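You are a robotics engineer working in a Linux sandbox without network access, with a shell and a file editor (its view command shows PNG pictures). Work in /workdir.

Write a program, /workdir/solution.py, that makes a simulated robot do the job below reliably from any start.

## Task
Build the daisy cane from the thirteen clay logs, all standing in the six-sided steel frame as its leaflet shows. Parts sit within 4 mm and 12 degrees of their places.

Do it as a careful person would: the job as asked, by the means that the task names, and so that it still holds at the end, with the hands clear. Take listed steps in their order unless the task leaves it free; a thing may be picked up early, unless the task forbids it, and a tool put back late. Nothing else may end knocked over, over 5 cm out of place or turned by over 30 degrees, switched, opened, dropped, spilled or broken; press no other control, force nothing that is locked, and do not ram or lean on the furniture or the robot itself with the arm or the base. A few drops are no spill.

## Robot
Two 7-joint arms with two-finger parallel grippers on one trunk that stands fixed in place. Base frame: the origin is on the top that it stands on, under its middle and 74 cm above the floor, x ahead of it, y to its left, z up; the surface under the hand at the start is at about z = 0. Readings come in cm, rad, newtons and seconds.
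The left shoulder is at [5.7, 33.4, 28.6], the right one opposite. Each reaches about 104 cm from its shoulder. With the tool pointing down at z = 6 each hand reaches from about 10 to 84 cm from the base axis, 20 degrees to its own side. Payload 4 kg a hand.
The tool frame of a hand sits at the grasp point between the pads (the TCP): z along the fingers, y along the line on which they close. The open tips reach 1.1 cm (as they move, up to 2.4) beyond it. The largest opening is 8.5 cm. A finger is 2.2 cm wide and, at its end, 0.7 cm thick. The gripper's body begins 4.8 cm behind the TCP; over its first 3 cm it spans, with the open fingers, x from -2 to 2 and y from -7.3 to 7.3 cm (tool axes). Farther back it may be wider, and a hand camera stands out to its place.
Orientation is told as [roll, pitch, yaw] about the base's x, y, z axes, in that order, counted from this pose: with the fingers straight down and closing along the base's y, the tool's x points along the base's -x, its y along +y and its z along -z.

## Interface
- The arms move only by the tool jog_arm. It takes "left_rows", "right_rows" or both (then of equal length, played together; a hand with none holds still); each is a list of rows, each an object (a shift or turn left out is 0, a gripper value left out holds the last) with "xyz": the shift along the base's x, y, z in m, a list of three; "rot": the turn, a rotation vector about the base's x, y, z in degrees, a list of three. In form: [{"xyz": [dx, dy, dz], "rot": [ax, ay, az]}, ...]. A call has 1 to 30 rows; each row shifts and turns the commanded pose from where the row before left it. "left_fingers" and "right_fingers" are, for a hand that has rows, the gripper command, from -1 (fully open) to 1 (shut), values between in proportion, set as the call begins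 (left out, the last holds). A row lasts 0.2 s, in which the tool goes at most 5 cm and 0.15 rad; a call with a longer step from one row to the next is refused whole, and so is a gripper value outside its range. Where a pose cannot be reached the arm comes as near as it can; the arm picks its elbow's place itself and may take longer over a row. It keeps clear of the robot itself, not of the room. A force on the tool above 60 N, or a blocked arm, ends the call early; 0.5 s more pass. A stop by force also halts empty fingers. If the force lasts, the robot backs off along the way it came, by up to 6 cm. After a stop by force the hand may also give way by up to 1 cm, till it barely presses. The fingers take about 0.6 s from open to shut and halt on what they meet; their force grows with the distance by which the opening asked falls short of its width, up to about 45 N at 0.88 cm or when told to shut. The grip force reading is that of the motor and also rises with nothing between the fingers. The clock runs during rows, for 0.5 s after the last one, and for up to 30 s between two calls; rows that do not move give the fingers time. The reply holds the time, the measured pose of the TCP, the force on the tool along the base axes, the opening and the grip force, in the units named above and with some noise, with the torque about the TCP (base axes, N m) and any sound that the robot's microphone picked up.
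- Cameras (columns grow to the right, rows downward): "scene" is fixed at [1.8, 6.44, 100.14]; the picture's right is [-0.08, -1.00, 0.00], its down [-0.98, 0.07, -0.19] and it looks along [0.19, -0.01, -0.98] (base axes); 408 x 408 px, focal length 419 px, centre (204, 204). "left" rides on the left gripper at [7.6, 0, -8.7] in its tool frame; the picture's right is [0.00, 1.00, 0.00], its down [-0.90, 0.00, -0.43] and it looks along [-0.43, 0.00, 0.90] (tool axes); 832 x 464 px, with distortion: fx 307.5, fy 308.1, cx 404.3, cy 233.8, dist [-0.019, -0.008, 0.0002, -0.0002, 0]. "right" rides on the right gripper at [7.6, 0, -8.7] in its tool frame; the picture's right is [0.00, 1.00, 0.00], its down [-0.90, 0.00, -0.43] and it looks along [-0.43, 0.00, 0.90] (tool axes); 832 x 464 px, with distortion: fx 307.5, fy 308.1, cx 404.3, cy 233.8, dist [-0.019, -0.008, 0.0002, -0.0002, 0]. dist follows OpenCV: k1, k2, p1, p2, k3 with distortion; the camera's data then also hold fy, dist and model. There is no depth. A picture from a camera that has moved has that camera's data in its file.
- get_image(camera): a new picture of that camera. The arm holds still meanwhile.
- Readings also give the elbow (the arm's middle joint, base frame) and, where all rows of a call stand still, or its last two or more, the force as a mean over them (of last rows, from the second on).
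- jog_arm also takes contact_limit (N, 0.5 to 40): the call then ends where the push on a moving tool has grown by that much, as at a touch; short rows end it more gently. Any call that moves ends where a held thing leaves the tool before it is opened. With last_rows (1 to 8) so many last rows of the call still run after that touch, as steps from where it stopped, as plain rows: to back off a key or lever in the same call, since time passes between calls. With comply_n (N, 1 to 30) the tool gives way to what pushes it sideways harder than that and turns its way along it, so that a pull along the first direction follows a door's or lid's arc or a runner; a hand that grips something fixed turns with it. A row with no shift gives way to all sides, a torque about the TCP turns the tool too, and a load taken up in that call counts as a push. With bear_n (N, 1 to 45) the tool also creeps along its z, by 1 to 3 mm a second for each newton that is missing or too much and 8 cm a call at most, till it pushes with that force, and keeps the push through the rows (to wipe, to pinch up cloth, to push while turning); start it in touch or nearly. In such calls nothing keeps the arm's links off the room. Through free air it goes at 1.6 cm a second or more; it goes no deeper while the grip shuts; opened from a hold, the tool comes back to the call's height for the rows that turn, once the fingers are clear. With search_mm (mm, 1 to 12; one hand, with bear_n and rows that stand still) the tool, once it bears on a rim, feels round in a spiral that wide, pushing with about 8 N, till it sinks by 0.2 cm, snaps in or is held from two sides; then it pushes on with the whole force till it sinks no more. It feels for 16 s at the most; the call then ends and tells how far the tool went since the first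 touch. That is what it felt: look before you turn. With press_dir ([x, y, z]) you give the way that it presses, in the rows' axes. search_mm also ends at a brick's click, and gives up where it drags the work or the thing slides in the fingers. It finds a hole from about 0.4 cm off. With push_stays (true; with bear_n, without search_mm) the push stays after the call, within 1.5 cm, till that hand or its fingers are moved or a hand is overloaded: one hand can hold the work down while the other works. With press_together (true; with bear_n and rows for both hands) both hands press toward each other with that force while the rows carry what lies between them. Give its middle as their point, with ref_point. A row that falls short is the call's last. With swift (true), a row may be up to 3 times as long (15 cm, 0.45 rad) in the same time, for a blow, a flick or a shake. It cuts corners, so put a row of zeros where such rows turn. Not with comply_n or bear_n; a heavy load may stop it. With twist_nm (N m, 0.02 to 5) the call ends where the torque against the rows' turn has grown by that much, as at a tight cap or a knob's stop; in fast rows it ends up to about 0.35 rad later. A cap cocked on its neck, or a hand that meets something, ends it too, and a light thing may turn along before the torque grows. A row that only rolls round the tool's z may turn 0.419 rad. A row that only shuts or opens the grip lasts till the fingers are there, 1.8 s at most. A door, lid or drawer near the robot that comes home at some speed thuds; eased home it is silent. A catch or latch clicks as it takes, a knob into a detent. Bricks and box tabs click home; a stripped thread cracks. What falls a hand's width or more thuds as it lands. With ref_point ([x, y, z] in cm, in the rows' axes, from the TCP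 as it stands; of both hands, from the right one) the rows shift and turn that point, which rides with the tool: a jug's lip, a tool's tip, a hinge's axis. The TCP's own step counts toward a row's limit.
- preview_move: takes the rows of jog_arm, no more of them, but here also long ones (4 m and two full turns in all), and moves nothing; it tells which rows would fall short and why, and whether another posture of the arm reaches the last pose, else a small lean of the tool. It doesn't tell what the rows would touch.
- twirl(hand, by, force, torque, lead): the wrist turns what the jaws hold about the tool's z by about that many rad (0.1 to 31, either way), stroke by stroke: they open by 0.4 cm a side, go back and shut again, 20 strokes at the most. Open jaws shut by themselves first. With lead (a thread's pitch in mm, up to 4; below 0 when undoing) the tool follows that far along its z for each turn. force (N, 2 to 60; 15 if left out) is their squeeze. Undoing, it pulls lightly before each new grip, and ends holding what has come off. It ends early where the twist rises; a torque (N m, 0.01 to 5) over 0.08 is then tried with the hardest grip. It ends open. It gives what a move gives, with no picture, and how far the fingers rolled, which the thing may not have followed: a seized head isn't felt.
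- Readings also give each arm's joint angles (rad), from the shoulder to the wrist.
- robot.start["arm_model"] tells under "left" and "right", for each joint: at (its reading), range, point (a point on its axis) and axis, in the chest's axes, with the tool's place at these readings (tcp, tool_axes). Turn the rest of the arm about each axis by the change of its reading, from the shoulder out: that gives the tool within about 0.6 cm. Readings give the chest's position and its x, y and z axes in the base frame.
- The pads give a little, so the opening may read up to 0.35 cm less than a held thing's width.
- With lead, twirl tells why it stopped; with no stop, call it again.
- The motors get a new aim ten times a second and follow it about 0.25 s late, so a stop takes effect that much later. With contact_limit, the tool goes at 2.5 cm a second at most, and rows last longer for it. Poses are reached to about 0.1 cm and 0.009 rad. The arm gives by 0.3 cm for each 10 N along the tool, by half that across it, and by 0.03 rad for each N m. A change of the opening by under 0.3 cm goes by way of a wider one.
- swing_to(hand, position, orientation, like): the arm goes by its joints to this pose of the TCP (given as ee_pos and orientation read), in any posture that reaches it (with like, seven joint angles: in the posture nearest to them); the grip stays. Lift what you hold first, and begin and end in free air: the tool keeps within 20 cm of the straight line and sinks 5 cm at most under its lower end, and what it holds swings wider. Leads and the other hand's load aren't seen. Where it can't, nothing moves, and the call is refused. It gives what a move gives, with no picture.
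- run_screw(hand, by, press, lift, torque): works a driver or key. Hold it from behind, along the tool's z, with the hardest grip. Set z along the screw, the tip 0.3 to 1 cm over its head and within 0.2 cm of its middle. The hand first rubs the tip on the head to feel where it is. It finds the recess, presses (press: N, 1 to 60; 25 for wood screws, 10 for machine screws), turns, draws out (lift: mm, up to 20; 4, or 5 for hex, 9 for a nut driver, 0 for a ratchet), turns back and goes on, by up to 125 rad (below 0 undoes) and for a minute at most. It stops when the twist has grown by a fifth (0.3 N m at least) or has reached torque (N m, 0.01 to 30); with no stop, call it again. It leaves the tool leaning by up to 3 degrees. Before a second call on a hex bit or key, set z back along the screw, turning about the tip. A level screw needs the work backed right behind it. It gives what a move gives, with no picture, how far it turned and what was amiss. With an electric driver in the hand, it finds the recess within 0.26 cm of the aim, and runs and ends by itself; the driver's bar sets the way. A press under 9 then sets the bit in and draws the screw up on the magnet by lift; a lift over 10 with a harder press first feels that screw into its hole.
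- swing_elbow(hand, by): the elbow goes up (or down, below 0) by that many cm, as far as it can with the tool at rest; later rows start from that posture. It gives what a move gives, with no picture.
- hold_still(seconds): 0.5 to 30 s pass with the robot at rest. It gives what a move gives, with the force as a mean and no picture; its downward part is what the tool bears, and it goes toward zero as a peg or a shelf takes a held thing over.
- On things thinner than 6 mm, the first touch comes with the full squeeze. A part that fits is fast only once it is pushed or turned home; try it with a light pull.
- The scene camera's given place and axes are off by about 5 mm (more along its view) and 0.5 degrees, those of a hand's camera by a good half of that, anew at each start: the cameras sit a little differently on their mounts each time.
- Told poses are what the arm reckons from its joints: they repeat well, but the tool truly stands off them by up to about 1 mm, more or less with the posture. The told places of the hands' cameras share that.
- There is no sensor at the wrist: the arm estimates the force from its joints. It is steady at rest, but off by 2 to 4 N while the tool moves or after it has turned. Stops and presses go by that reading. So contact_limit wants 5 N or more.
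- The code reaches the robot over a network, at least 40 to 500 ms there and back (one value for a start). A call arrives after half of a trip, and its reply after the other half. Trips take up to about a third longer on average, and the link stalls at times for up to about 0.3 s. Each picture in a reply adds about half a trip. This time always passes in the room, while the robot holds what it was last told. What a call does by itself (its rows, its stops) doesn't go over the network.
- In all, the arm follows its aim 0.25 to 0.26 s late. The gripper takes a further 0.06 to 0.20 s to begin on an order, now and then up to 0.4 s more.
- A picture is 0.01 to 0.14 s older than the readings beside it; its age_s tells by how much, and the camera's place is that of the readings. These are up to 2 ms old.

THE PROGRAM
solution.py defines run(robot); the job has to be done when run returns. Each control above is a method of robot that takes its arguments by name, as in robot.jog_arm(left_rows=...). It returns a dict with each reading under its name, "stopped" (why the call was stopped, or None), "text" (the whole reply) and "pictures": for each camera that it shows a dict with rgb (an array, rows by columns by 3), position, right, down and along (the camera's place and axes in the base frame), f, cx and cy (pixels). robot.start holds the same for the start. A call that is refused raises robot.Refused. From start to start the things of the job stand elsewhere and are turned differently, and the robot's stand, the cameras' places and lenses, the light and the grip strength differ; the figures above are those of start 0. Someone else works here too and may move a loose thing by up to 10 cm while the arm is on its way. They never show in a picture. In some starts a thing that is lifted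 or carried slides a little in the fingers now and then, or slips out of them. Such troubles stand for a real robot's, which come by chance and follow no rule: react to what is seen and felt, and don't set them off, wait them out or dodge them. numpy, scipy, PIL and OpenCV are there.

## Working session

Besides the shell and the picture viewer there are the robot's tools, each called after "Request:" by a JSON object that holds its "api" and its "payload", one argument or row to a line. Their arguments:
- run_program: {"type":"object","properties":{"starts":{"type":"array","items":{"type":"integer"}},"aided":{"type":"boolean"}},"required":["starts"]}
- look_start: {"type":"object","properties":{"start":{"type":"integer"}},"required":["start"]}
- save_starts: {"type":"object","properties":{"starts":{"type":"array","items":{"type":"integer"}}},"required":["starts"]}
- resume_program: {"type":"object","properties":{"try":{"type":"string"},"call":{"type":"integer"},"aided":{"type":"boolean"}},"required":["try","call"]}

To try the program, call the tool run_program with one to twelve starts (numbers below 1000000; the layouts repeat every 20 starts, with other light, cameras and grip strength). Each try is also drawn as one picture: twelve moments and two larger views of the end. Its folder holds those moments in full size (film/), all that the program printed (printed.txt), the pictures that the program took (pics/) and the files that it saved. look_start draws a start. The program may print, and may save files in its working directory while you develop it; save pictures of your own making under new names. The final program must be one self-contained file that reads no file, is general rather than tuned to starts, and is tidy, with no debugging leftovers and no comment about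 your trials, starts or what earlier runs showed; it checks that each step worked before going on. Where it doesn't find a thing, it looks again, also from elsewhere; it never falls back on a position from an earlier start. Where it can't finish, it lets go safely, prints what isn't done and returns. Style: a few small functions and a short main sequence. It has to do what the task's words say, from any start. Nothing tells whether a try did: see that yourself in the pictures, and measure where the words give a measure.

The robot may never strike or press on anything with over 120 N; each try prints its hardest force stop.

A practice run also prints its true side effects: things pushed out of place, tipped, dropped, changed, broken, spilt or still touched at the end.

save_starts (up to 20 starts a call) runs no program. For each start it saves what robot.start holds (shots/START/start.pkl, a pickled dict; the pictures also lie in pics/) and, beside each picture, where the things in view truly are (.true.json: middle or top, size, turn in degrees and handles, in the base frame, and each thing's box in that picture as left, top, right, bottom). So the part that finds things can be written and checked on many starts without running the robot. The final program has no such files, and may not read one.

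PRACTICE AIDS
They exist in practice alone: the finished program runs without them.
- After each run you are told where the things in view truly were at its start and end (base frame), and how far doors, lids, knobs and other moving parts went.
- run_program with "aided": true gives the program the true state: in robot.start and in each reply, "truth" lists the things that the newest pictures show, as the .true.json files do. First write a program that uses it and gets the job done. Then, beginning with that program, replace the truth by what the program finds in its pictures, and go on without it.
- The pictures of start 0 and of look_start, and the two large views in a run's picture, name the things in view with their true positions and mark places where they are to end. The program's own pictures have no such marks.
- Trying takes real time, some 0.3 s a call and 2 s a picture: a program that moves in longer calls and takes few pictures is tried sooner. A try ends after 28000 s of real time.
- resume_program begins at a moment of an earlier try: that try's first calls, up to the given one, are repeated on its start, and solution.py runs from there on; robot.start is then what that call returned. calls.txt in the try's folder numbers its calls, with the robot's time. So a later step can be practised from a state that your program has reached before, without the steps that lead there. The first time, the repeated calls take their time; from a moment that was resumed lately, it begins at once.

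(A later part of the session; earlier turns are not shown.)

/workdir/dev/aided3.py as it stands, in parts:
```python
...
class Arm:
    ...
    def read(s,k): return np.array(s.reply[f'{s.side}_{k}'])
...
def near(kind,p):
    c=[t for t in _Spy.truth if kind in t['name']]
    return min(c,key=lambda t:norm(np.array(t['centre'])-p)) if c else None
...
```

Request:
{"api": "run_program", "payload": {
  "starts": [8,9,10,11,12,13,15,16,17,18],
  "aided": true
}}

```text
start 8: the program crashed; ended at 29 s after 7 calls; force stops 0; side effects: none; picture: runs/009_start8/film.png
truly, at the start (base frame, cm): black filler log middle [17.5, -1.4, 1.8], turned -28.0 degrees; black filler log middle [15.7, 22.1, 1.8], turned 140.0 degrees; black filler log middle [41.9, 27.5, 1.8], turned 148.0 degrees; black filler log middle [21.0, 4.7, 1.8], turned -150.0 degrees; black filler log middle [14.9, -15.5, 1.8], turned 34.0 degrees; black filler log middle [46.4, 15.1, 1.8], turned -149.0 degrees; white petal log middle [46.5, 7.6, 1.8], turned 116.0 degrees; pink petal log middle [25.8, -15.2, 1.8], turned 109.0 degrees; white petal log middle [26.0, 20.4, 1.8], turned 89.0 degrees; pink petal log middle [41.9, -3.7, 1.8], turned 135.0 degrees; white petal log middle [32.7, -7.5, 1.8], turned -6.0 degrees; pink petal log middle [31.0, -14.7, 1.8], turned -21.0 degrees; cane leaflet middle [62.4, 5.0, 13.3], turned -90.0 degrees; slotted rail middle [35.5, 35.5, 1.0], turned 0.0 degrees; sign post middle [42.0, 51.3, 11.2], turned -90.0 degrees; steel cane frame middle [33.0, 5.0, 1.1], turned -90.0 degrees
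truly, at the end (base frame, cm): black filler log middle [17.5, -1.4, 1.8], turned -28.0 degrees; black filler log middle [15.7, 22.1, 1.8], turned 140.0 degrees; black filler log middle [41.9, 27.5, 1.8], turned 148.0 degrees; black filler log middle [21.0, 4.7, 1.8], turned -150.0 degrees; black filler log middle [14.9, -15.5, 1.8], turned 34.0 degrees; black filler log middle [46.4, 15.1, 1.8], turned -149.0 degrees; white petal log middle [46.5, 7.6, 1.8], turned 116.0 degrees; pink petal log middle [25.8, -15.2, 1.8], turned 109.0 degrees; white petal log middle [26.0, 20.4, 1.8], turned 89.0 degrees; pink petal log middle [41.9, -3.7, 1.8], turned 135.0 degrees; white petal log middle [32.7, -7.5, 1.8], turned -6.0 degrees; pink petal log middle [31.0, -14.7, 1.8], turned -21.0 degrees; round yellow log middle [11.0, 6.1, 1.8], turned -109.0 degrees; sign post middle [42.0, 51.3, 11.2], turned -90.0 degrees; sign post middle [42.0, 55.7, 11.2], turned -90.0 degrees; cane leaflet middle [62.4, 5.0, 13.3], turned -90.0 degrees
Traceback (most recent call last):
  File "solution.py", line 153, in run
    _run(_Spy(robot)); say('cpu', round(_time.process_time()))
    ~~~~^^^^^^^^^^^^^
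  File "solution.py", line 68, in run
    F=np.array([*near('frame',[30,0,0])['centre'][:2],0])
                 ~~~~~~~~~~~~~~~~~~~~~~^^^^^^^^^^
TypeError: 'NoneType' object is not subscriptable

start 9: the program crashed; ended at 28 s after 7 calls; force stops 0; side effects: none; picture: runs/009_start9/film.png
truly, at the start (base frame, cm): black filler log middle [39.7, 20.6, 1.8], turned -34.0 degrees; black filler log middle [32.0, 9.2, 1.8], turned 173.0 degrees; black filler log middle [28.0, -15.0, 1.8], turned -118.0 degrees; black filler log middle [45.1, 1.3, 1.8], turned 56.0 degrees; black filler log middle [16.4, -5.6, 1.8], turned 109.0 degrees; black filler log middle [18.0, 6.6, 1.8], turned 85.0 degrees; white petal log middle [16.4, 13.1, 1.8], turned 5.0 degrees; pink petal log middle [35.0, -29.2, 1.8], turned -130.0 degrees; white petal log middle [23.6, 2.7, 1.8], turned 173.0 degrees; pink petal log middle [37.5, -18.9, 1.8], turned -113.0 degrees; white petal log middle [44.5, 7.4, 1.8], turned 27.0 degrees; pink petal log middle [47.7, -10.0, 1.8], turned -93.0 degrees; round yellow log middle [38.5, -10.0, 1.8], turned -99.0 degrees; cane leaflet middle [62.4, 0.0, 13.3], turned -90.0 degrees; slotted rail middle [35.5, 30.5, 1.0], turned 0.0 degrees; steel cane frame middle [33.0, 0.0, 1.1], turned -90.0 degrees
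truly, at the end (base frame, cm): black filler log middle [39.7, 20.6, 1.8], turned -34.0 degrees; black filler log middle [32.0, 9.2, 1.8], turned 173.0 degrees; black filler log middle [28.0, -15.0, 1.8], turned -118.0 degrees; black filler log middle [45.1, 1.3, 1.8], turned 56.0 degrees; black filler log middle [16.4, -5.6, 1.8], turned 109.0 degrees; black filler log middle [18.0, 6.6, 1.8], turned 85.0 degrees; white petal log middle [16.4, 13.1, 1.8], turned 5.0 degrees; pink petal log middle [35.0, -29.2, 1.8], turned -130.0 degrees; white petal log middle [23.6, 2.7, 1.8], turned 173.0 degrees; pink petal log middle [37.5, -18.9, 1.8], turned -113.0 degrees; white petal log middle [44.5, 7.4, 1.8], turned 27.0 degrees; pink petal log middle [47.7, -10.0, 1.8], turned -93.0 degrees; round yellow log middle [38.5, -10.0, 1.8], turned -99.0 degrees; sign post middle [42.0, 46.3, 11.2], turned -90.0 degrees; sign post middle [42.0, 50.7, 11.2], turned -90.0 degrees; cane leaflet middle [62.4, 0.0, 13.3], turned -90.0 degrees
Traceback (most recent call last):
  File "solution.py", line 153, in run
    _run(_Spy(robot)); say('cpu', round(_time.process_time()))
    ~~~~^^^^^^^^^^^^^
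  File "solution.py", line 68, in run
    F=np.array([*near('frame',[30,0,0])['centre'][:2],0])
                 ~~~~~~~~~~~~~~~~~~~~~~^^^^^^^^^^
TypeError: 'NoneType' object is not subscriptable

start 10: the program crashed; ended at 30 s after 7 calls; force stops 0; side effects: none; picture: runs/009_start10/film.png
truly, at the start (base frame, cm): black filler log middle [43.0, 15.5, 1.8], turned -61.0 degrees; black filler log middle [32.1, 7.7, 1.8], turned -12.0 degrees; black filler log middle [37.2, 7.8, 1.8], turned 106.0 degrees; black filler log middle [20.8, -21.4, 1.8], turned -178.0 degrees; black filler log middle [48.6, 16.9, 1.8], turned 19.0 degrees; black filler log middle [21.3, -7.6, 1.8], turned 129.0 degrees; white petal log middle [16.3, -3.0, 1.8], turned 90.0 degrees; pink petal log middle [32.4, -36.8, 1.8], turned 115.0 degrees; white petal log middle [48.2, -12.5, 1.8], turned -120.0 degrees; pink petal log middle [45.6, -2.4, 1.8], turned -138.0 degrees; white petal log middle [25.0, -14.3, 1.8], turned 18.0 degrees; pink petal log middle [33.7, -15.5, 1.8], turned 166.0 degrees; round yellow log middle [11.9, -24.3, 1.8], turned 119.0 degrees; cane leaflet middle [62.4, -5.0, 13.3], turned -90.0 degrees; slotted rail middle [35.5, 25.5, 1.0], turned 0.0 degrees; sign post middle [42.0, 41.3, 11.2], turned -90.0 degrees
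truly, at the end (base frame, cm): black filler log middle [43.0, 15.5, 1.8], turned -61.0 degrees; black filler log middle [32.1, 7.7, 1.8], turned -12.0 degrees; black filler log middle [37.2, 7.8, 1.8], turned 106.0 degrees; black filler log middle [20.8, -21.4, 1.8], turned -178.0 degrees; black filler log middle [48.6, 16.9, 1.8], turned 19.0 degrees; black filler log middle [21.3, -7.6, 1.8], turned 129.0 degrees; white petal log middle [16.3, -3.0, 1.8], turned 90.0 degrees; pink petal log middle [32.4, -36.8, 1.8], turned 115.0 degrees; white petal log middle [48.2, -12.5, 1.8], turned -120.0 degrees; pink petal log middle [45.6, -2.4, 1.8], turned -138.0 degrees; white petal log middle [25.0, -14.3, 1.8], turned 18.0 degrees; pink petal log middle [33.7, -15.5, 1.8], turned 166.0 degrees; round yellow log middle [11.9, -24.3, 1.8], turned 119.0 degrees; sign post middle [42.0, 41.3, 11.2], turned -90.0 degrees; sign post middle [42.0, 45.7, 11.2], turned -90.0 degrees; cane leaflet middle [62.4, -5.0, 13.3], turned -90.0 degrees
Traceback (most recent call last):
  File "solution.py", line 153, in run
    _run(_Spy(robot)); say('cpu', round(_time.process_time()))
    ~~~~^^^^^^^^^^^^^
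  File "solution.py", line 68, in run
    F=np.array([*near('frame',[30,0,0])['centre'][:2],0])
                 ~~~~~~~~~~~~~~~~~~~~~~^^^^^^^^^^
TypeError: 'NoneType' object is not subscriptable

start 11: the program crashed; ended at 31 s after 7 calls; force stops 0; side effects: none; picture: runs/009_start11/film.png
truly, at the start (base frame, cm): black filler log middle [26.3, 18.2, 1.8], turned -50.0 degrees; black filler log middle [38.8, -4.4, 1.8], turned -175.0 degrees; black filler log middle [37.4, -36.6, 1.8], turned -36.0 degrees; black filler log middle [36.9, -22.7, 1.8], turned -36.0 degrees; black filler log middle [14.2, 5.1, 1.8], turned 87.0 degrees; black filler log middle [18.0, -0.7, 1.8], turned -103.0 degrees; white petal log middle [23.9, 10.3, 1.8], turned -77.0 degrees; pink petal log middle [43.2, -6.9, 1.8], turned 9.0 degrees; white petal log middle [37.7, 12.1, 1.8], turned 19.0 degrees; pink petal log middle [36.2, -13.9, 1.8], turned -27.0 degrees; white petal log middle [15.2, 19.4, 1.8], turned 139.0 degrees; pink petal log middle [30.8, 9.9, 1.8], turned -58.0 degrees; round yellow log middle [21.9, -12.4, 1.8], turned -158.0 degrees; cane leaflet middle [57.5, -5.8, 13.3], turned -90.0 degrees; steel cane frame middle [28.0, 0.0, 1.1], turned -90.0 degrees; slotted rail middle [30.5, 30.5, 1.0], turned 0.0 degrees
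truly, at the end (base frame, cm): black filler log middle [26.3, 18.2, 1.8], turned -50.0 degrees; black filler log middle [38.8, -4.4, 1.8], turned -175.0 degrees; black filler log middle [37.4, -36.6, 1.8], turned -36.0 degrees; black filler log middle [36.9, -22.7, 1.8], turned -36.0 degrees; black filler log middle [14.2, 5.1, 1.8], turned 87.0 degrees; black filler log middle [18.0, -0.7, 1.8], turned -103.0 degrees; white petal log middle [23.9, 10.3, 1.8], turned -77.0 degrees; pink petal log middle [43.2, -6.9, 1.8], turned 9.0 degrees; white petal log middle [37.7, 12.1, 1.8], turned 19.0 degrees; pink petal log middle [36.2, -13.9, 1.8], turned -27.0 degrees; white petal log middle [15.2, 19.4, 1.8], turned 139.0 degrees; pink petal log middle [30.8, 9.9, 1.8], turned -58.0 degrees; round yellow log middle [21.9, -12.4, 1.8], turned -158.0 degrees; cane leaflet middle [57.5, -5.8, 13.3], turned -90.0 degrees; sign post middle [37.0, 46.3, 11.2], turned -90.0 degrees; sign post middle [37.0, 50.7, 11.2], turned -90.0 degrees
Traceback (most recent call last):
  File "solution.py", line 153, in run
    _run(_Spy(robot)); say('cpu', round(_time.process_time()))
    ~~~~^^^^^^^^^^^^^
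  File "solution.py", line 68, in run
    F=np.array([*near('frame',[30,0,0])['centre'][:2],0])
                 ~~~~~~~~~~~~~~~~~~~~~~^^^^^^^^^^
TypeError: 'NoneType' object is not subscriptable

start 12: the program crashed; ended at 30 s after 7 calls; force stops 0; side effects: none; picture: runs/009_start12/film.png
truly, at the start (base frame, cm): black filler log middle [12.2, 5.0, 1.8], turned 173.0 degrees; black filler log middle [40.4, 12.2, 1.8], turned 1.0 degrees; black filler log middle [10.8, -19.3, 1.8], turned 13.0 degrees; black filler log middle [16.4, 8.2, 1.8], turned 6.0 degrees; black filler log middle [30.7, -10.7, 1.8], turned 67.0 degrees; black filler log middle [35.0, 14.7, 1.8], turned 34.0 degrees; white petal log middle [16.6, 15.2, 1.8], turned 154.0 degrees; pink petal log middle [37.8, 1.3, 1.8], turned -58.0 degrees; white petal log middle [28.4, 23.4, 1.8], turned 81.0 degrees; pink petal log middle [16.7, -26.3, 1.8], turned 99.0 degrees; white petal log middle [18.9, -12.6, 1.8], turned -161.0 degrees; pink petal log middle [43.4, -19.8, 1.8], turned 165.0 degrees; round yellow log middle [32.8, -32.3, 1.8], turned 170.0 degrees; cane leaflet middle [57.3, 4.5, 13.3], turned -89.0 degrees; steel cane frame middle [28.0, 0.0, 1.1], turned -90.0 degrees; slotted rail middle [30.5, 30.5, 1.0], turned 0.0 degrees
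truly, at the end (base frame, cm): black filler log middle [12.2, 5.0, 1.8], turned 173.0 degrees; black filler log middle [40.4, 12.2, 1.8], turned 1.0 degrees; black filler log middle [10.8, -19.3, 1.8], turned 13.0 degrees; black filler log middle [16.4, 8.2, 1.8], turned 6.0 degrees; black filler log middle [30.7, -10.7, 1.8], turned 67.0 degrees; black filler log middle [35.0, 14.7, 1.8], turned 34.0 degrees; white petal log middle [16.6, 15.2, 1.8], turned 154.0 degrees; pink petal log middle [37.8, 1.3, 1.8], turned -58.0 degrees; white petal log middle [28.4, 23.4, 1.8], turned 81.0 degrees; pink petal log middle [16.7, -26.3, 1.8], turned 99.0 degrees; white petal log middle [18.9, -12.6, 1.8], turned -161.0 degrees; pink petal log middle [43.4, -19.8, 1.8], turned 165.0 degrees; round yellow log middle [32.8, -32.3, 1.8], turned 170.0 degrees; sign post middle [37.0, 46.3, 11.2], turned -90.0 degrees; cane leaflet middle [57.3, 4.5, 13.3], turned -89.0 degrees; sign post middle [37.0, 50.7, 11.2], turned -90.0 degrees
Traceback (most recent call last):
  File "solution.py", line 153, in run
    _run(_Spy(robot)); say('cpu', round(_time.process_time()))
    ~~~~^^^^^^^^^^^^^
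  File "solution.py", line 68, in run
    F=np.array([*near('frame',[30,0,0])['centre'][:2],0])
                 ~~~~~~~~~~~~~~~~~~~~~~^^^^^^^^^^
TypeError: 'NoneType' object is not subscriptable

start 13: the program crashed; ended at 28 s after 7 calls; force stops 0; side effects: none; picture: runs/009_start13/film.png
truly, at the start (base frame, cm): black filler log middle [7.4, 21.6, 1.8], turned 160.0 degrees; black filler log middle [20.6, -13.2, 1.8], turned -156.0 degrees; black filler log middle [15.1, -4.4, 1.8], turned 35.0 degrees; black filler log middle [25.6, -14.2, 1.8], turned 26.0 degrees; black filler log middle [35.7, -18.5, 1.8], turned 131.0 degrees; black filler log middle [13.4, 15.8, 1.8], turned -40.0 degrees; white petal log middle [38.2, 26.4, 1.8], turned -149.0 degrees; pink petal log middle [23.4, -19.5, 1.8], turned 169.0 degrees; white petal log middle [38.2, 10.8, 1.8], turned 175.0 degrees; pink petal log middle [31.9, 20.1, 1.8], turned -121.0 degrees; white petal log middle [20.8, 15.1, 1.8], turned -109.0 degrees; pink petal log middle [18.1, 5.6, 1.8], turned 116.0 degrees; round yellow log middle [41.1, -3.9, 1.8], turned -135.0 degrees; sign post middle [37.0, 51.3, 11.2], turned -90.0 degrees; sign post middle [37.0, 55.7, 11.2], turned -90.0 degrees; cane leaflet middle [56.9, 0.3, 13.3], turned -89.0 degrees
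truly, at the end (base frame, cm): black filler log middle [7.4, 21.6, 1.8], turned 160.0 degrees; black filler log middle [20.6, -13.2, 1.8], turned -156.0 degrees; black filler log middle [15.1, -4.4, 1.8], turned 35.0 degrees; black filler log middle [25.6, -14.2, 1.8], turned 26.0 degrees; black filler log middle [35.7, -18.5, 1.8], turned 131.0 degrees; black filler log middle [13.4, 15.8, 1.8], turned -40.0 degrees; white petal log middle [38.2, 26.4, 1.8], turned -149.0 degrees; pink petal log middle [23.4, -19.5, 1.8], turned 169.0 degrees; white petal log middle [38.2, 10.8, 1.8], turned 175.0 degrees; pink petal log middle [31.9, 20.1, 1.8], turned -121.0 degrees; white petal log middle [20.8, 15.1, 1.8], turned -109.0 degrees; pink petal log middle [18.1, 5.6, 1.8], turned 116.0 degrees; round yellow log middle [41.1, -3.9, 1.8], turned -135.0 degrees; cane leaflet middle [56.9, 0.3, 13.3], turned -89.0 degrees; sign post middle [37.0, 51.3, 11.2], turned -90.0 degrees; sign post middle [37.0, 55.7, 11.2], turned -90.0 degrees
Traceback (most recent call last):
  File "solution.py", line 153, in run
    _run(_Spy(robot)); say('cpu', round(_time.process_time()))
    ~~~~^^^^^^^^^^^^^
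  File "solution.py", line 68, in run
    F=np.array([*near('frame',[30,0,0])['centre'][:2],0])
                 ~~~~~~~~~~~~~~~~~~~~~~^^^^^^^^^^
TypeError: 'NoneType' object is not subscriptable

start 15: the program crashed; ended at 28 s after 7 calls; force stops 0; side effects: none; picture: runs/009_start15/film.png
truly, at the start (base frame, cm): black filler log middle [29.9, 33.3, 1.8], turned -36.0 degrees; black filler log middle [28.2, -1.4, 1.8], turned 4.0 degrees; black filler log middle [47.4, 12.5, 1.8], turned 98.0 degrees; black filler log middle [32.2, 0.0, 1.8], turned -46.0 degrees; black filler log middle [13.0, 3.0, 1.8], turned 68.0 degrees; black filler log middle [45.2, 23.3, 1.8], turned -56.0 degrees; white petal log middle [30.9, 27.6, 1.8], turned -29.0 degrees; pink petal log middle [32.5, -6.2, 1.8], turned -88.0 degrees; white petal log middle [16.3, 28.0, 1.8], turned -70.0 degrees; pink petal log middle [48.3, -7.3, 1.8], turned 18.0 degrees; white petal log middle [17.8, 14.0, 1.8], turned -148.0 degrees; pink petal log middle [23.0, -4.1, 1.8], turned -179.0 degrees; round yellow log middle [43.2, 13.7, 1.8], turned -99.0 degrees; sign post middle [42.0, 56.3, 11.2], turned -90.0 degrees; sign post middle [42.0, 60.7, 11.2], turned -90.0 degrees; steel cane frame middle [33.0, 10.0, 1.1], turned -90.0 degrees
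truly, at the end (base frame, cm): black filler log middle [29.9, 33.3, 1.8], turned -36.0 degrees; black filler log middle [28.2, -1.4, 1.8], turned 4.0 degrees; black filler log middle [47.4, 12.5, 1.8], turned 98.0 degrees; black filler log middle [32.2, 0.0, 1.8], turned -46.0 degrees; black filler log middle [13.0, 3.0, 1.8], turned 68.0 degrees; black filler log middle [45.2, 23.3, 1.8], turned -56.0 degrees; white petal log middle [30.9, 27.6, 1.8], turned -29.0 degrees; pink petal log middle [32.5, -6.2, 1.8], turned -88.0 degrees; white petal log middle [16.3, 28.0, 1.8], turned -70.0 degrees; pink petal log middle [48.3, -7.3, 1.8], turned 18.0 degrees; white petal log middle [17.8, 14.0, 1.8], turned -148.0 degrees; pink petal log middle [23.0, -4.1, 1.8], turned -179.0 degrees; round yellow log middle [43.2, 13.7, 1.8], turned -99.0 degrees; sign post middle [42.0, 56.3, 11.2], turned -90.0 degrees; cane leaflet middle [62.8, 9.9, 13.3], turned -89.0 degrees; sign post middle [42.0, 60.7, 11.2], turned -90.0 degrees
Traceback (most recent call last):
  File "solution.py", line 153, in run
    _run(_Spy(robot)); say('cpu', round(_time.process_time()))
    ~~~~^^^^^^^^^^^^^
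  File "solution.py", line 68, in run
    F=np.array([*near('frame',[30,0,0])['centre'][:2],0])
                 ~~~~~~~~~~~~~~~~~~~~~~^^^^^^^^^^
TypeError: 'NoneType' object is not subscriptable

start 16: the program crashed; ended at 31 s after 7 calls; force stops 0; side effects: none; picture: runs/009_start16/film.png
truly, at the start (base frame, cm): black filler log middle [43.9, -18.0, 1.8], turned -84.0 degrees; black filler log middle [35.0, 16.9, 1.8], turned -135.0 degrees; black filler log middle [31.1, -28.7, 1.8], turned 9.0 degrees; black filler log middle [41.0, -36.2, 1.8], turned -90.0 degrees; black filler log middle [28.4, 9.6, 1.8], turned 20.0 degrees; black filler log middle [44.9, 7.9, 1.8], turned -119.0 degrees; white petal log middle [46.7, 3.0, 1.8], turned -70.0 degrees; pink petal log middle [33.4, -21.3, 1.8], turned 113.0 degrees; white petal log middle [16.0, 1.2, 1.8], turned -179.0 degrees; pink petal log middle [21.8, -9.8, 1.8], turned 39.0 degrees; white petal log middle [10.8, 0.1, 1.8], turned 62.0 degrees; pink petal log middle [38.2, -22.7, 1.8], turned -93.0 degrees; round yellow log middle [47.3, -11.4, 1.8], turned -24.0 degrees; cane leaflet middle [61.6, -7.8, 13.3], turned -91.0 degrees; steel cane frame middle [33.0, -5.0, 1.1], turned -90.0 degrees; slotted rail middle [35.5, 25.5, 1.0], turned 0.0 degrees
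truly, at the end (base frame, cm): black filler log middle [43.9, -18.0, 1.8], turned -84.0 degrees; black filler log middle [35.0, 16.9, 1.8], turned -135.0 degrees; black filler log middle [31.1, -28.7, 1.8], turned 9.0 degrees; black filler log middle [41.0, -36.2, 1.8], turned -90.0 degrees; black filler log middle [28.4, 9.6, 1.8], turned 20.0 degrees; black filler log middle [44.9, 7.9, 1.8], turned -119.0 degrees; white petal log middle [46.7, 3.0, 1.8], turned -70.0 degrees; pink petal log middle [33.4, -21.3, 1.8], turned 113.0 degrees; white petal log middle [16.0, 1.2, 1.8], turned -179.0 degrees; pink petal log middle [21.8, -9.8, 1.8], turned 39.0 degrees; white petal log middle [10.8, 0.1, 1.8], turned 62.0 degrees; pink petal log middle [38.2, -22.7, 1.8], turned -93.0 degrees; round yellow log middle [47.3, -11.4, 1.8], turned -24.0 degrees; sign post middle [42.0, 41.3, 11.2], turned -90.0 degrees; sign post middle [42.0, 45.7, 11.2], turned -90.0 degrees; cane leaflet middle [61.6, -7.8, 13.3], turned -91.0 degrees
Traceback (most recent call last):
  File "solution.py", line 153, in run
    _run(_Spy(robot)); say('cpu', round(_time.process_time()))
    ~~~~^^^^^^^^^^^^^
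  File "solution.py", line 68, in run
    F=np.array([*near('frame',[30,0,0])['centre'][:2],0])
                 ~~~~~~~~~~~~~~~~~~~~~~^^^^^^^^^^
TypeError: 'NoneType' object is not subscriptable

start 17: the program crashed; ended at 30 s after 7 calls; force stops 0; side effects: none; picture: runs/009_start17/film.png
truly, at the start (base frame, cm): black filler log middle [18.1, 17.2, 1.8], turned -6.0 degrees; black filler log middle [34.9, 22.0, 1.8], turned -19.0 degrees; black filler log middle [19.4, 3.6, 1.8], turned 135.0 degrees; black filler log middle [44.5, -7.9, 1.8], turned -28.0 degrees; black filler log middle [42.3, 5.7, 1.8], turned -44.0 degrees; black filler log middle [13.1, 11.2, 1.8], turned -82.0 degrees; white petal log middle [25.2, 9.8, 1.8], turned -31.0 degrees; pink petal log middle [18.0, -17.1, 1.8], turned 53.0 degrees; white petal log middle [44.6, 12.2, 1.8], turned 53.0 degrees; pink petal log middle [28.8, -14.1, 1.8], turned 5.0 degrees; white petal log middle [14.2, 0.5, 1.8], turned -44.0 degrees; pink petal log middle [36.8, -14.3, 1.8], turned -135.0 degrees; round yellow log middle [9.5, 6.6, 1.8], turned 66.0 degrees; cane leaflet middle [57.4, 0.0, 13.3], turned -90.0 degrees; sign post middle [37.0, 46.3, 11.2], turned -90.0 degrees; slotted rail middle [30.5, 30.5, 1.0], turned 0.0 degrees
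truly, at the end (base frame, cm): black filler log middle [18.1, 17.2, 1.8], turned -6.0 degrees; black filler log middle [34.9, 22.0, 1.8], turned -19.0 degrees; black filler log middle [19.4, 3.6, 1.8], turned 135.0 degrees; black filler log middle [44.5, -7.9, 1.8], turned -28.0 degrees; black filler log middle [42.3, 5.7, 1.8], turned -44.0 degrees; black filler log middle [13.1, 11.2, 1.8], turned -82.0 degrees; white petal log middle [25.2, 9.8, 1.8], turned -31.0 degrees; pink petal log middle [18.0, -17.1, 1.8], turned 53.0 degrees; white petal log middle [44.6, 12.2, 1.8], turned 53.0 degrees; pink petal log middle [28.8, -14.1, 1.8], turned 5.0 degrees; white petal log middle [14.2, 0.5, 1.8], turned -44.0 degrees; pink petal log middle [36.8, -14.3, 1.8], turned -135.0 degrees; round yellow log middle [9.5, 6.6, 1.8], turned 66.0 degrees; cane leaflet middle [57.4, 0.0, 13.3], turned -90.0 degrees; sign post middle [37.0, 46.3, 11.2], turned -90.0 degrees; sign post middle [37.0, 50.7, 11.2], turned -90.0 degrees
Traceback (most recent call last):
  File "solution.py", line 153, in run
    _run(_Spy(robot)); say('cpu', round(_time.process_time()))
    ~~~~^^^^^^^^^^^^^
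  File "solution.py", line 68, in run
    F=np.array([*near('frame',[30,0,0])['centre'][:2],0])
                 ~~~~~~~~~~~~~~~~~~~~~~^^^^^^^^^^
TypeError: 'NoneType' object is not subscriptable

start 18: the program crashed; ended at 29 s after 7 calls; force stops 0; side effects: none; picture: runs/009_start18/film.png
truly, at the start (base frame, cm): black filler log middle [20.5, 23.9, 1.8], turned 15.0 degrees; black filler log middle [44.3, -2.2, 1.8], turned -81.0 degrees; black filler log middle [14.4, 19.4, 1.8], turned 40.0 degrees; black filler log middle [38.1, -2.0, 1.8], turned 85.0 degrees; black filler log middle [45.7, 13.7, 1.8], turned 153.0 degrees; black filler log middle [19.6, 19.4, 1.8], turned -120.0 degrees; white petal log middle [19.0, 12.9, 1.8], turned -120.0 degrees; pink petal log middle [16.4, -15.6, 1.8], turned 164.0 degrees; white petal log middle [19.8, 29.7, 1.8], turned 120.0 degrees; pink petal log middle [23.5, -11.0, 1.8], turned -79.0 degrees; white petal log middle [43.5, 33.1, 1.8], turned 170.0 degrees; pink petal log middle [21.5, 5.5, 1.8], turned -47.0 degrees; round yellow log middle [40.8, -7.1, 1.8], turned 139.0 degrees; sign post middle [42.0, 56.3, 11.2], turned -90.0 degrees; slotted rail middle [35.5, 40.5, 1.0], turned 0.0 degrees; slotted rail middle [35.5, 45.4, 1.0], turned 0.0 degrees
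truly, at the end (base frame, cm): black filler log middle [20.5, 23.9, 1.8], turned 15.0 degrees; black filler log middle [44.3, -2.2, 1.8], turned -81.0 degrees; black filler log middle [14.4, 19.4, 1.8], turned 40.0 degrees; black filler log middle [38.1, -2.0, 1.8], turned 85.0 degrees; black filler log middle [45.7, 13.7, 1.8], turned 153.0 degrees; black filler log middle [19.6, 19.4, 1.8], turned -120.0 degrees; white petal log middle [19.0, 12.9, 1.8], turned -120.0 degrees; pink petal log middle [16.4, -15.6, 1.8], turned 164.0 degrees; white petal log middle [19.8, 29.7, 1.8], turned 120.0 degrees; pink petal log middle [23.5, -11.0, 1.8], turned -79.0 degrees; white petal log middle [43.5, 33.1, 1.8], turned 170.0 degrees; pink petal log middle [21.5, 5.5, 1.8], turned -47.0 degrees; round yellow log middle [40.8, -7.1, 1.8], turned 139.0 degrees; sign post middle [42.0, 56.3, 11.2], turned -90.0 degrees; cane leaflet middle [61.1, 9.0, 13.3], turned -88.0 degrees; sign post middle [42.0, 60.7, 11.2], turned -90.0 degrees
Traceback (most recent call last):
  File "solution.py", line 153, in run
    _run(_Spy(robot)); say('cpu', round(_time.process_time()))
    ~~~~^^^^^^^^^^^^^
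  File "solution.py", line 68, in run
    F=np.array([*near('frame',[30,0,0])['centre'][:2],0])
                 ~~~~~~~~~~~~~~~~~~~~~~^^^^^^^^^^
TypeError: 'NoneType' object is not subscriptable
```

```bash
cd /workdir; python - <<'EOF'
s=open('dev/aided3.py').read()
s=s.replace("F=np.array([*near('frame',[30,0,0])['centre'][:2],0])","F=np.array([*near('post',[30,0,0])['centre'][:2],0])-[9,46.3,0]")
open('dev/aided3.py','w').write(s)
EOF
cat dev/aided3.py dev/wrap.py > solution.py
```

```text
(no output)
```

Request:
{"api": "run_program", "payload": {
  "starts": [8],
  "aided": true
}}

```text
start 8: the program crashed; ended at 89 s after 27 calls; force stops 0; side effects: none; picture: runs/010_start8/film.png
truly, at the start (base frame, cm): black filler log middle [17.5, -1.4, 1.8], turned -28.0 degrees; black filler log middle [15.7, 22.1, 1.8], turned 140.0 degrees; black filler log middle [41.9, 27.5, 1.8], turned 148.0 degrees; black filler log middle [21.0, 4.7, 1.8], turned -150.0 degrees; black filler log middle [14.9, -15.5, 1.8], turned 34.0 degrees; black filler log middle [46.4, 15.1, 1.8], turned -149.0 degrees; white petal log middle [46.5, 7.6, 1.8], turned 116.0 degrees; pink petal log middle [25.8, -15.2, 1.8], turned 109.0 degrees; white petal log middle [26.0, 20.4, 1.8], turned 89.0 degrees; pink petal log middle [41.9, -3.7, 1.8], turned 135.0 degrees; white petal log middle [32.7, -7.5, 1.8], turned -6.0 degrees; pink petal log middle [31.0, -14.7, 1.8], turned -21.0 degrees; cane leaflet middle [62.4, 5.0, 13.3], turned -90.0 degrees; slotted rail middle [35.5, 35.5, 1.0], turned 0.0 degrees; sign post middle [42.0, 51.3, 11.2], turned -90.0 degrees; steel cane frame middle [33.0, 5.0, 1.1], turned -90.0 degrees
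truly, at the end (base frame, cm): black filler log middle [17.5, -1.4, 1.8], turned -28.0 degrees; black filler log middle [15.7, 22.1, 1.8], turned 140.0 degrees; black filler log middle [41.9, 27.5, 1.8], turned 148.0 degrees; black filler log middle [21.0, 4.7, 1.8], turned -150.0 degrees; black filler log middle [14.9, -15.5, 1.8], turned 34.0 degrees; black filler log middle [46.4, 15.1, 1.8], turned -149.0 degrees; white petal log middle [46.5, 7.6, 1.8], turned 116.0 degrees; pink petal log middle [25.8, -15.2, 1.8], turned 109.0 degrees; white petal log middle [26.0, 20.4, 1.8], turned 89.0 degrees; pink petal log middle [41.9, -3.7, 1.8], turned 135.0 degrees; white petal log middle [32.7, -7.5, 1.8], turned -6.0 degrees; pink petal log middle [31.0, -14.7, 1.8], turned -21.0 degrees; round yellow log middle [11.0, 6.1, 1.8], turned -109.0 degrees; cane leaflet middle [62.4, 5.0, 13.3], turned -90.0 degrees; steel cane frame middle [33.0, 5.0, 1.1], turned -90.0 degrees
Traceback (most recent call last):
  File "solution.py", line 153, in run
    _run(_Spy(robot)); say('cpu', round(_time.process_time()))
    ~~~~^^^^^^^^^^^^^
  File "solution.py", line 68, in run
    F=np.array([*near('post',[30,0,0])['centre'][:2],0])-[9,46.3,0]
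                 ~~~~~~~~~~~~~~~~~~~~~^^^^^^^^^^
TypeError: 'NoneType' object is not subscriptable
```

```bash
cd /workdir; grep -v -E "lift|swung" runs/010_start8/log.txt | cut -c1-150
```

```text
(no output)
```

```bash
cd /workdir; python - <<'EOF'
s=open('dev/aided3.py').read()
s=s.replace("F=np.array([*near('post',[30,0,0])['centre'][:2],0])-[9,46.3,0]","F=np.array([*near('frame',[30,0,0])['centre'][:2],0]) if near('frame',[30,0,0]) else np.array([*near('post',[30,0,0])['centre'][:2],0])-[9,46.3,0]")
open('dev/aided3.py','w').write(s)
EOF
cat dev/aided3.py dev/wrap.py > solution.py
cat > dev/fake.py <<'EOF'
"kinematics-free stand-in to catch typos"
import pickle,numpy as np,runpy,os
from scipy.spatial.transform import Rotation as R
class Fake:
    class Refused(Exception): pass
    def __init__(s):
        s.start=pickle.load(open('/workdir/shots/4/start.pkl','rb'))
        import json
        s.start['truth']=json.load(open('/workdir/runs/006_start4/truth.json'))['survey_right']['truth']
        s.s=dict(s.start,stopped=None)
    def jog_arm(s,**kw):
        for side in('left','right'):
            for r in kw.get(side+'_rows',[]):
                s.s[side+'_ee_pos']=list(np.add(s.s[side+'_ee_pos'],100*np.array(r.get('xyz',[0,0,0]))))
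                s.s[side+'_orientation']=list((R.from_rotvec(r.get('rot',[0,0,0]),degrees=True)*R.from_euler('xyz',s.s[side+'_orientation'])).as_euler('xyz'))
            s.s[side+'_gripper_force']=12
        return dict(s.s)
    def swing_to(s,hand,position,orientation,like):
        s.s[hand+'_ee_pos']=position; s.s[hand+'_orientation']=orientation; return dict(s.s)
    def get_image(s,camera): return dict(pictures=s.s['pictures'],truth=s.s['truth'])
os.chdir('/tmp'); runpy.run_path('/workdir/solution.py')['run'](Fake())
EOF
python dev/fake.py
```

```text
bad bad bad bad bad bad bad bad bad bad bad bad bad
```

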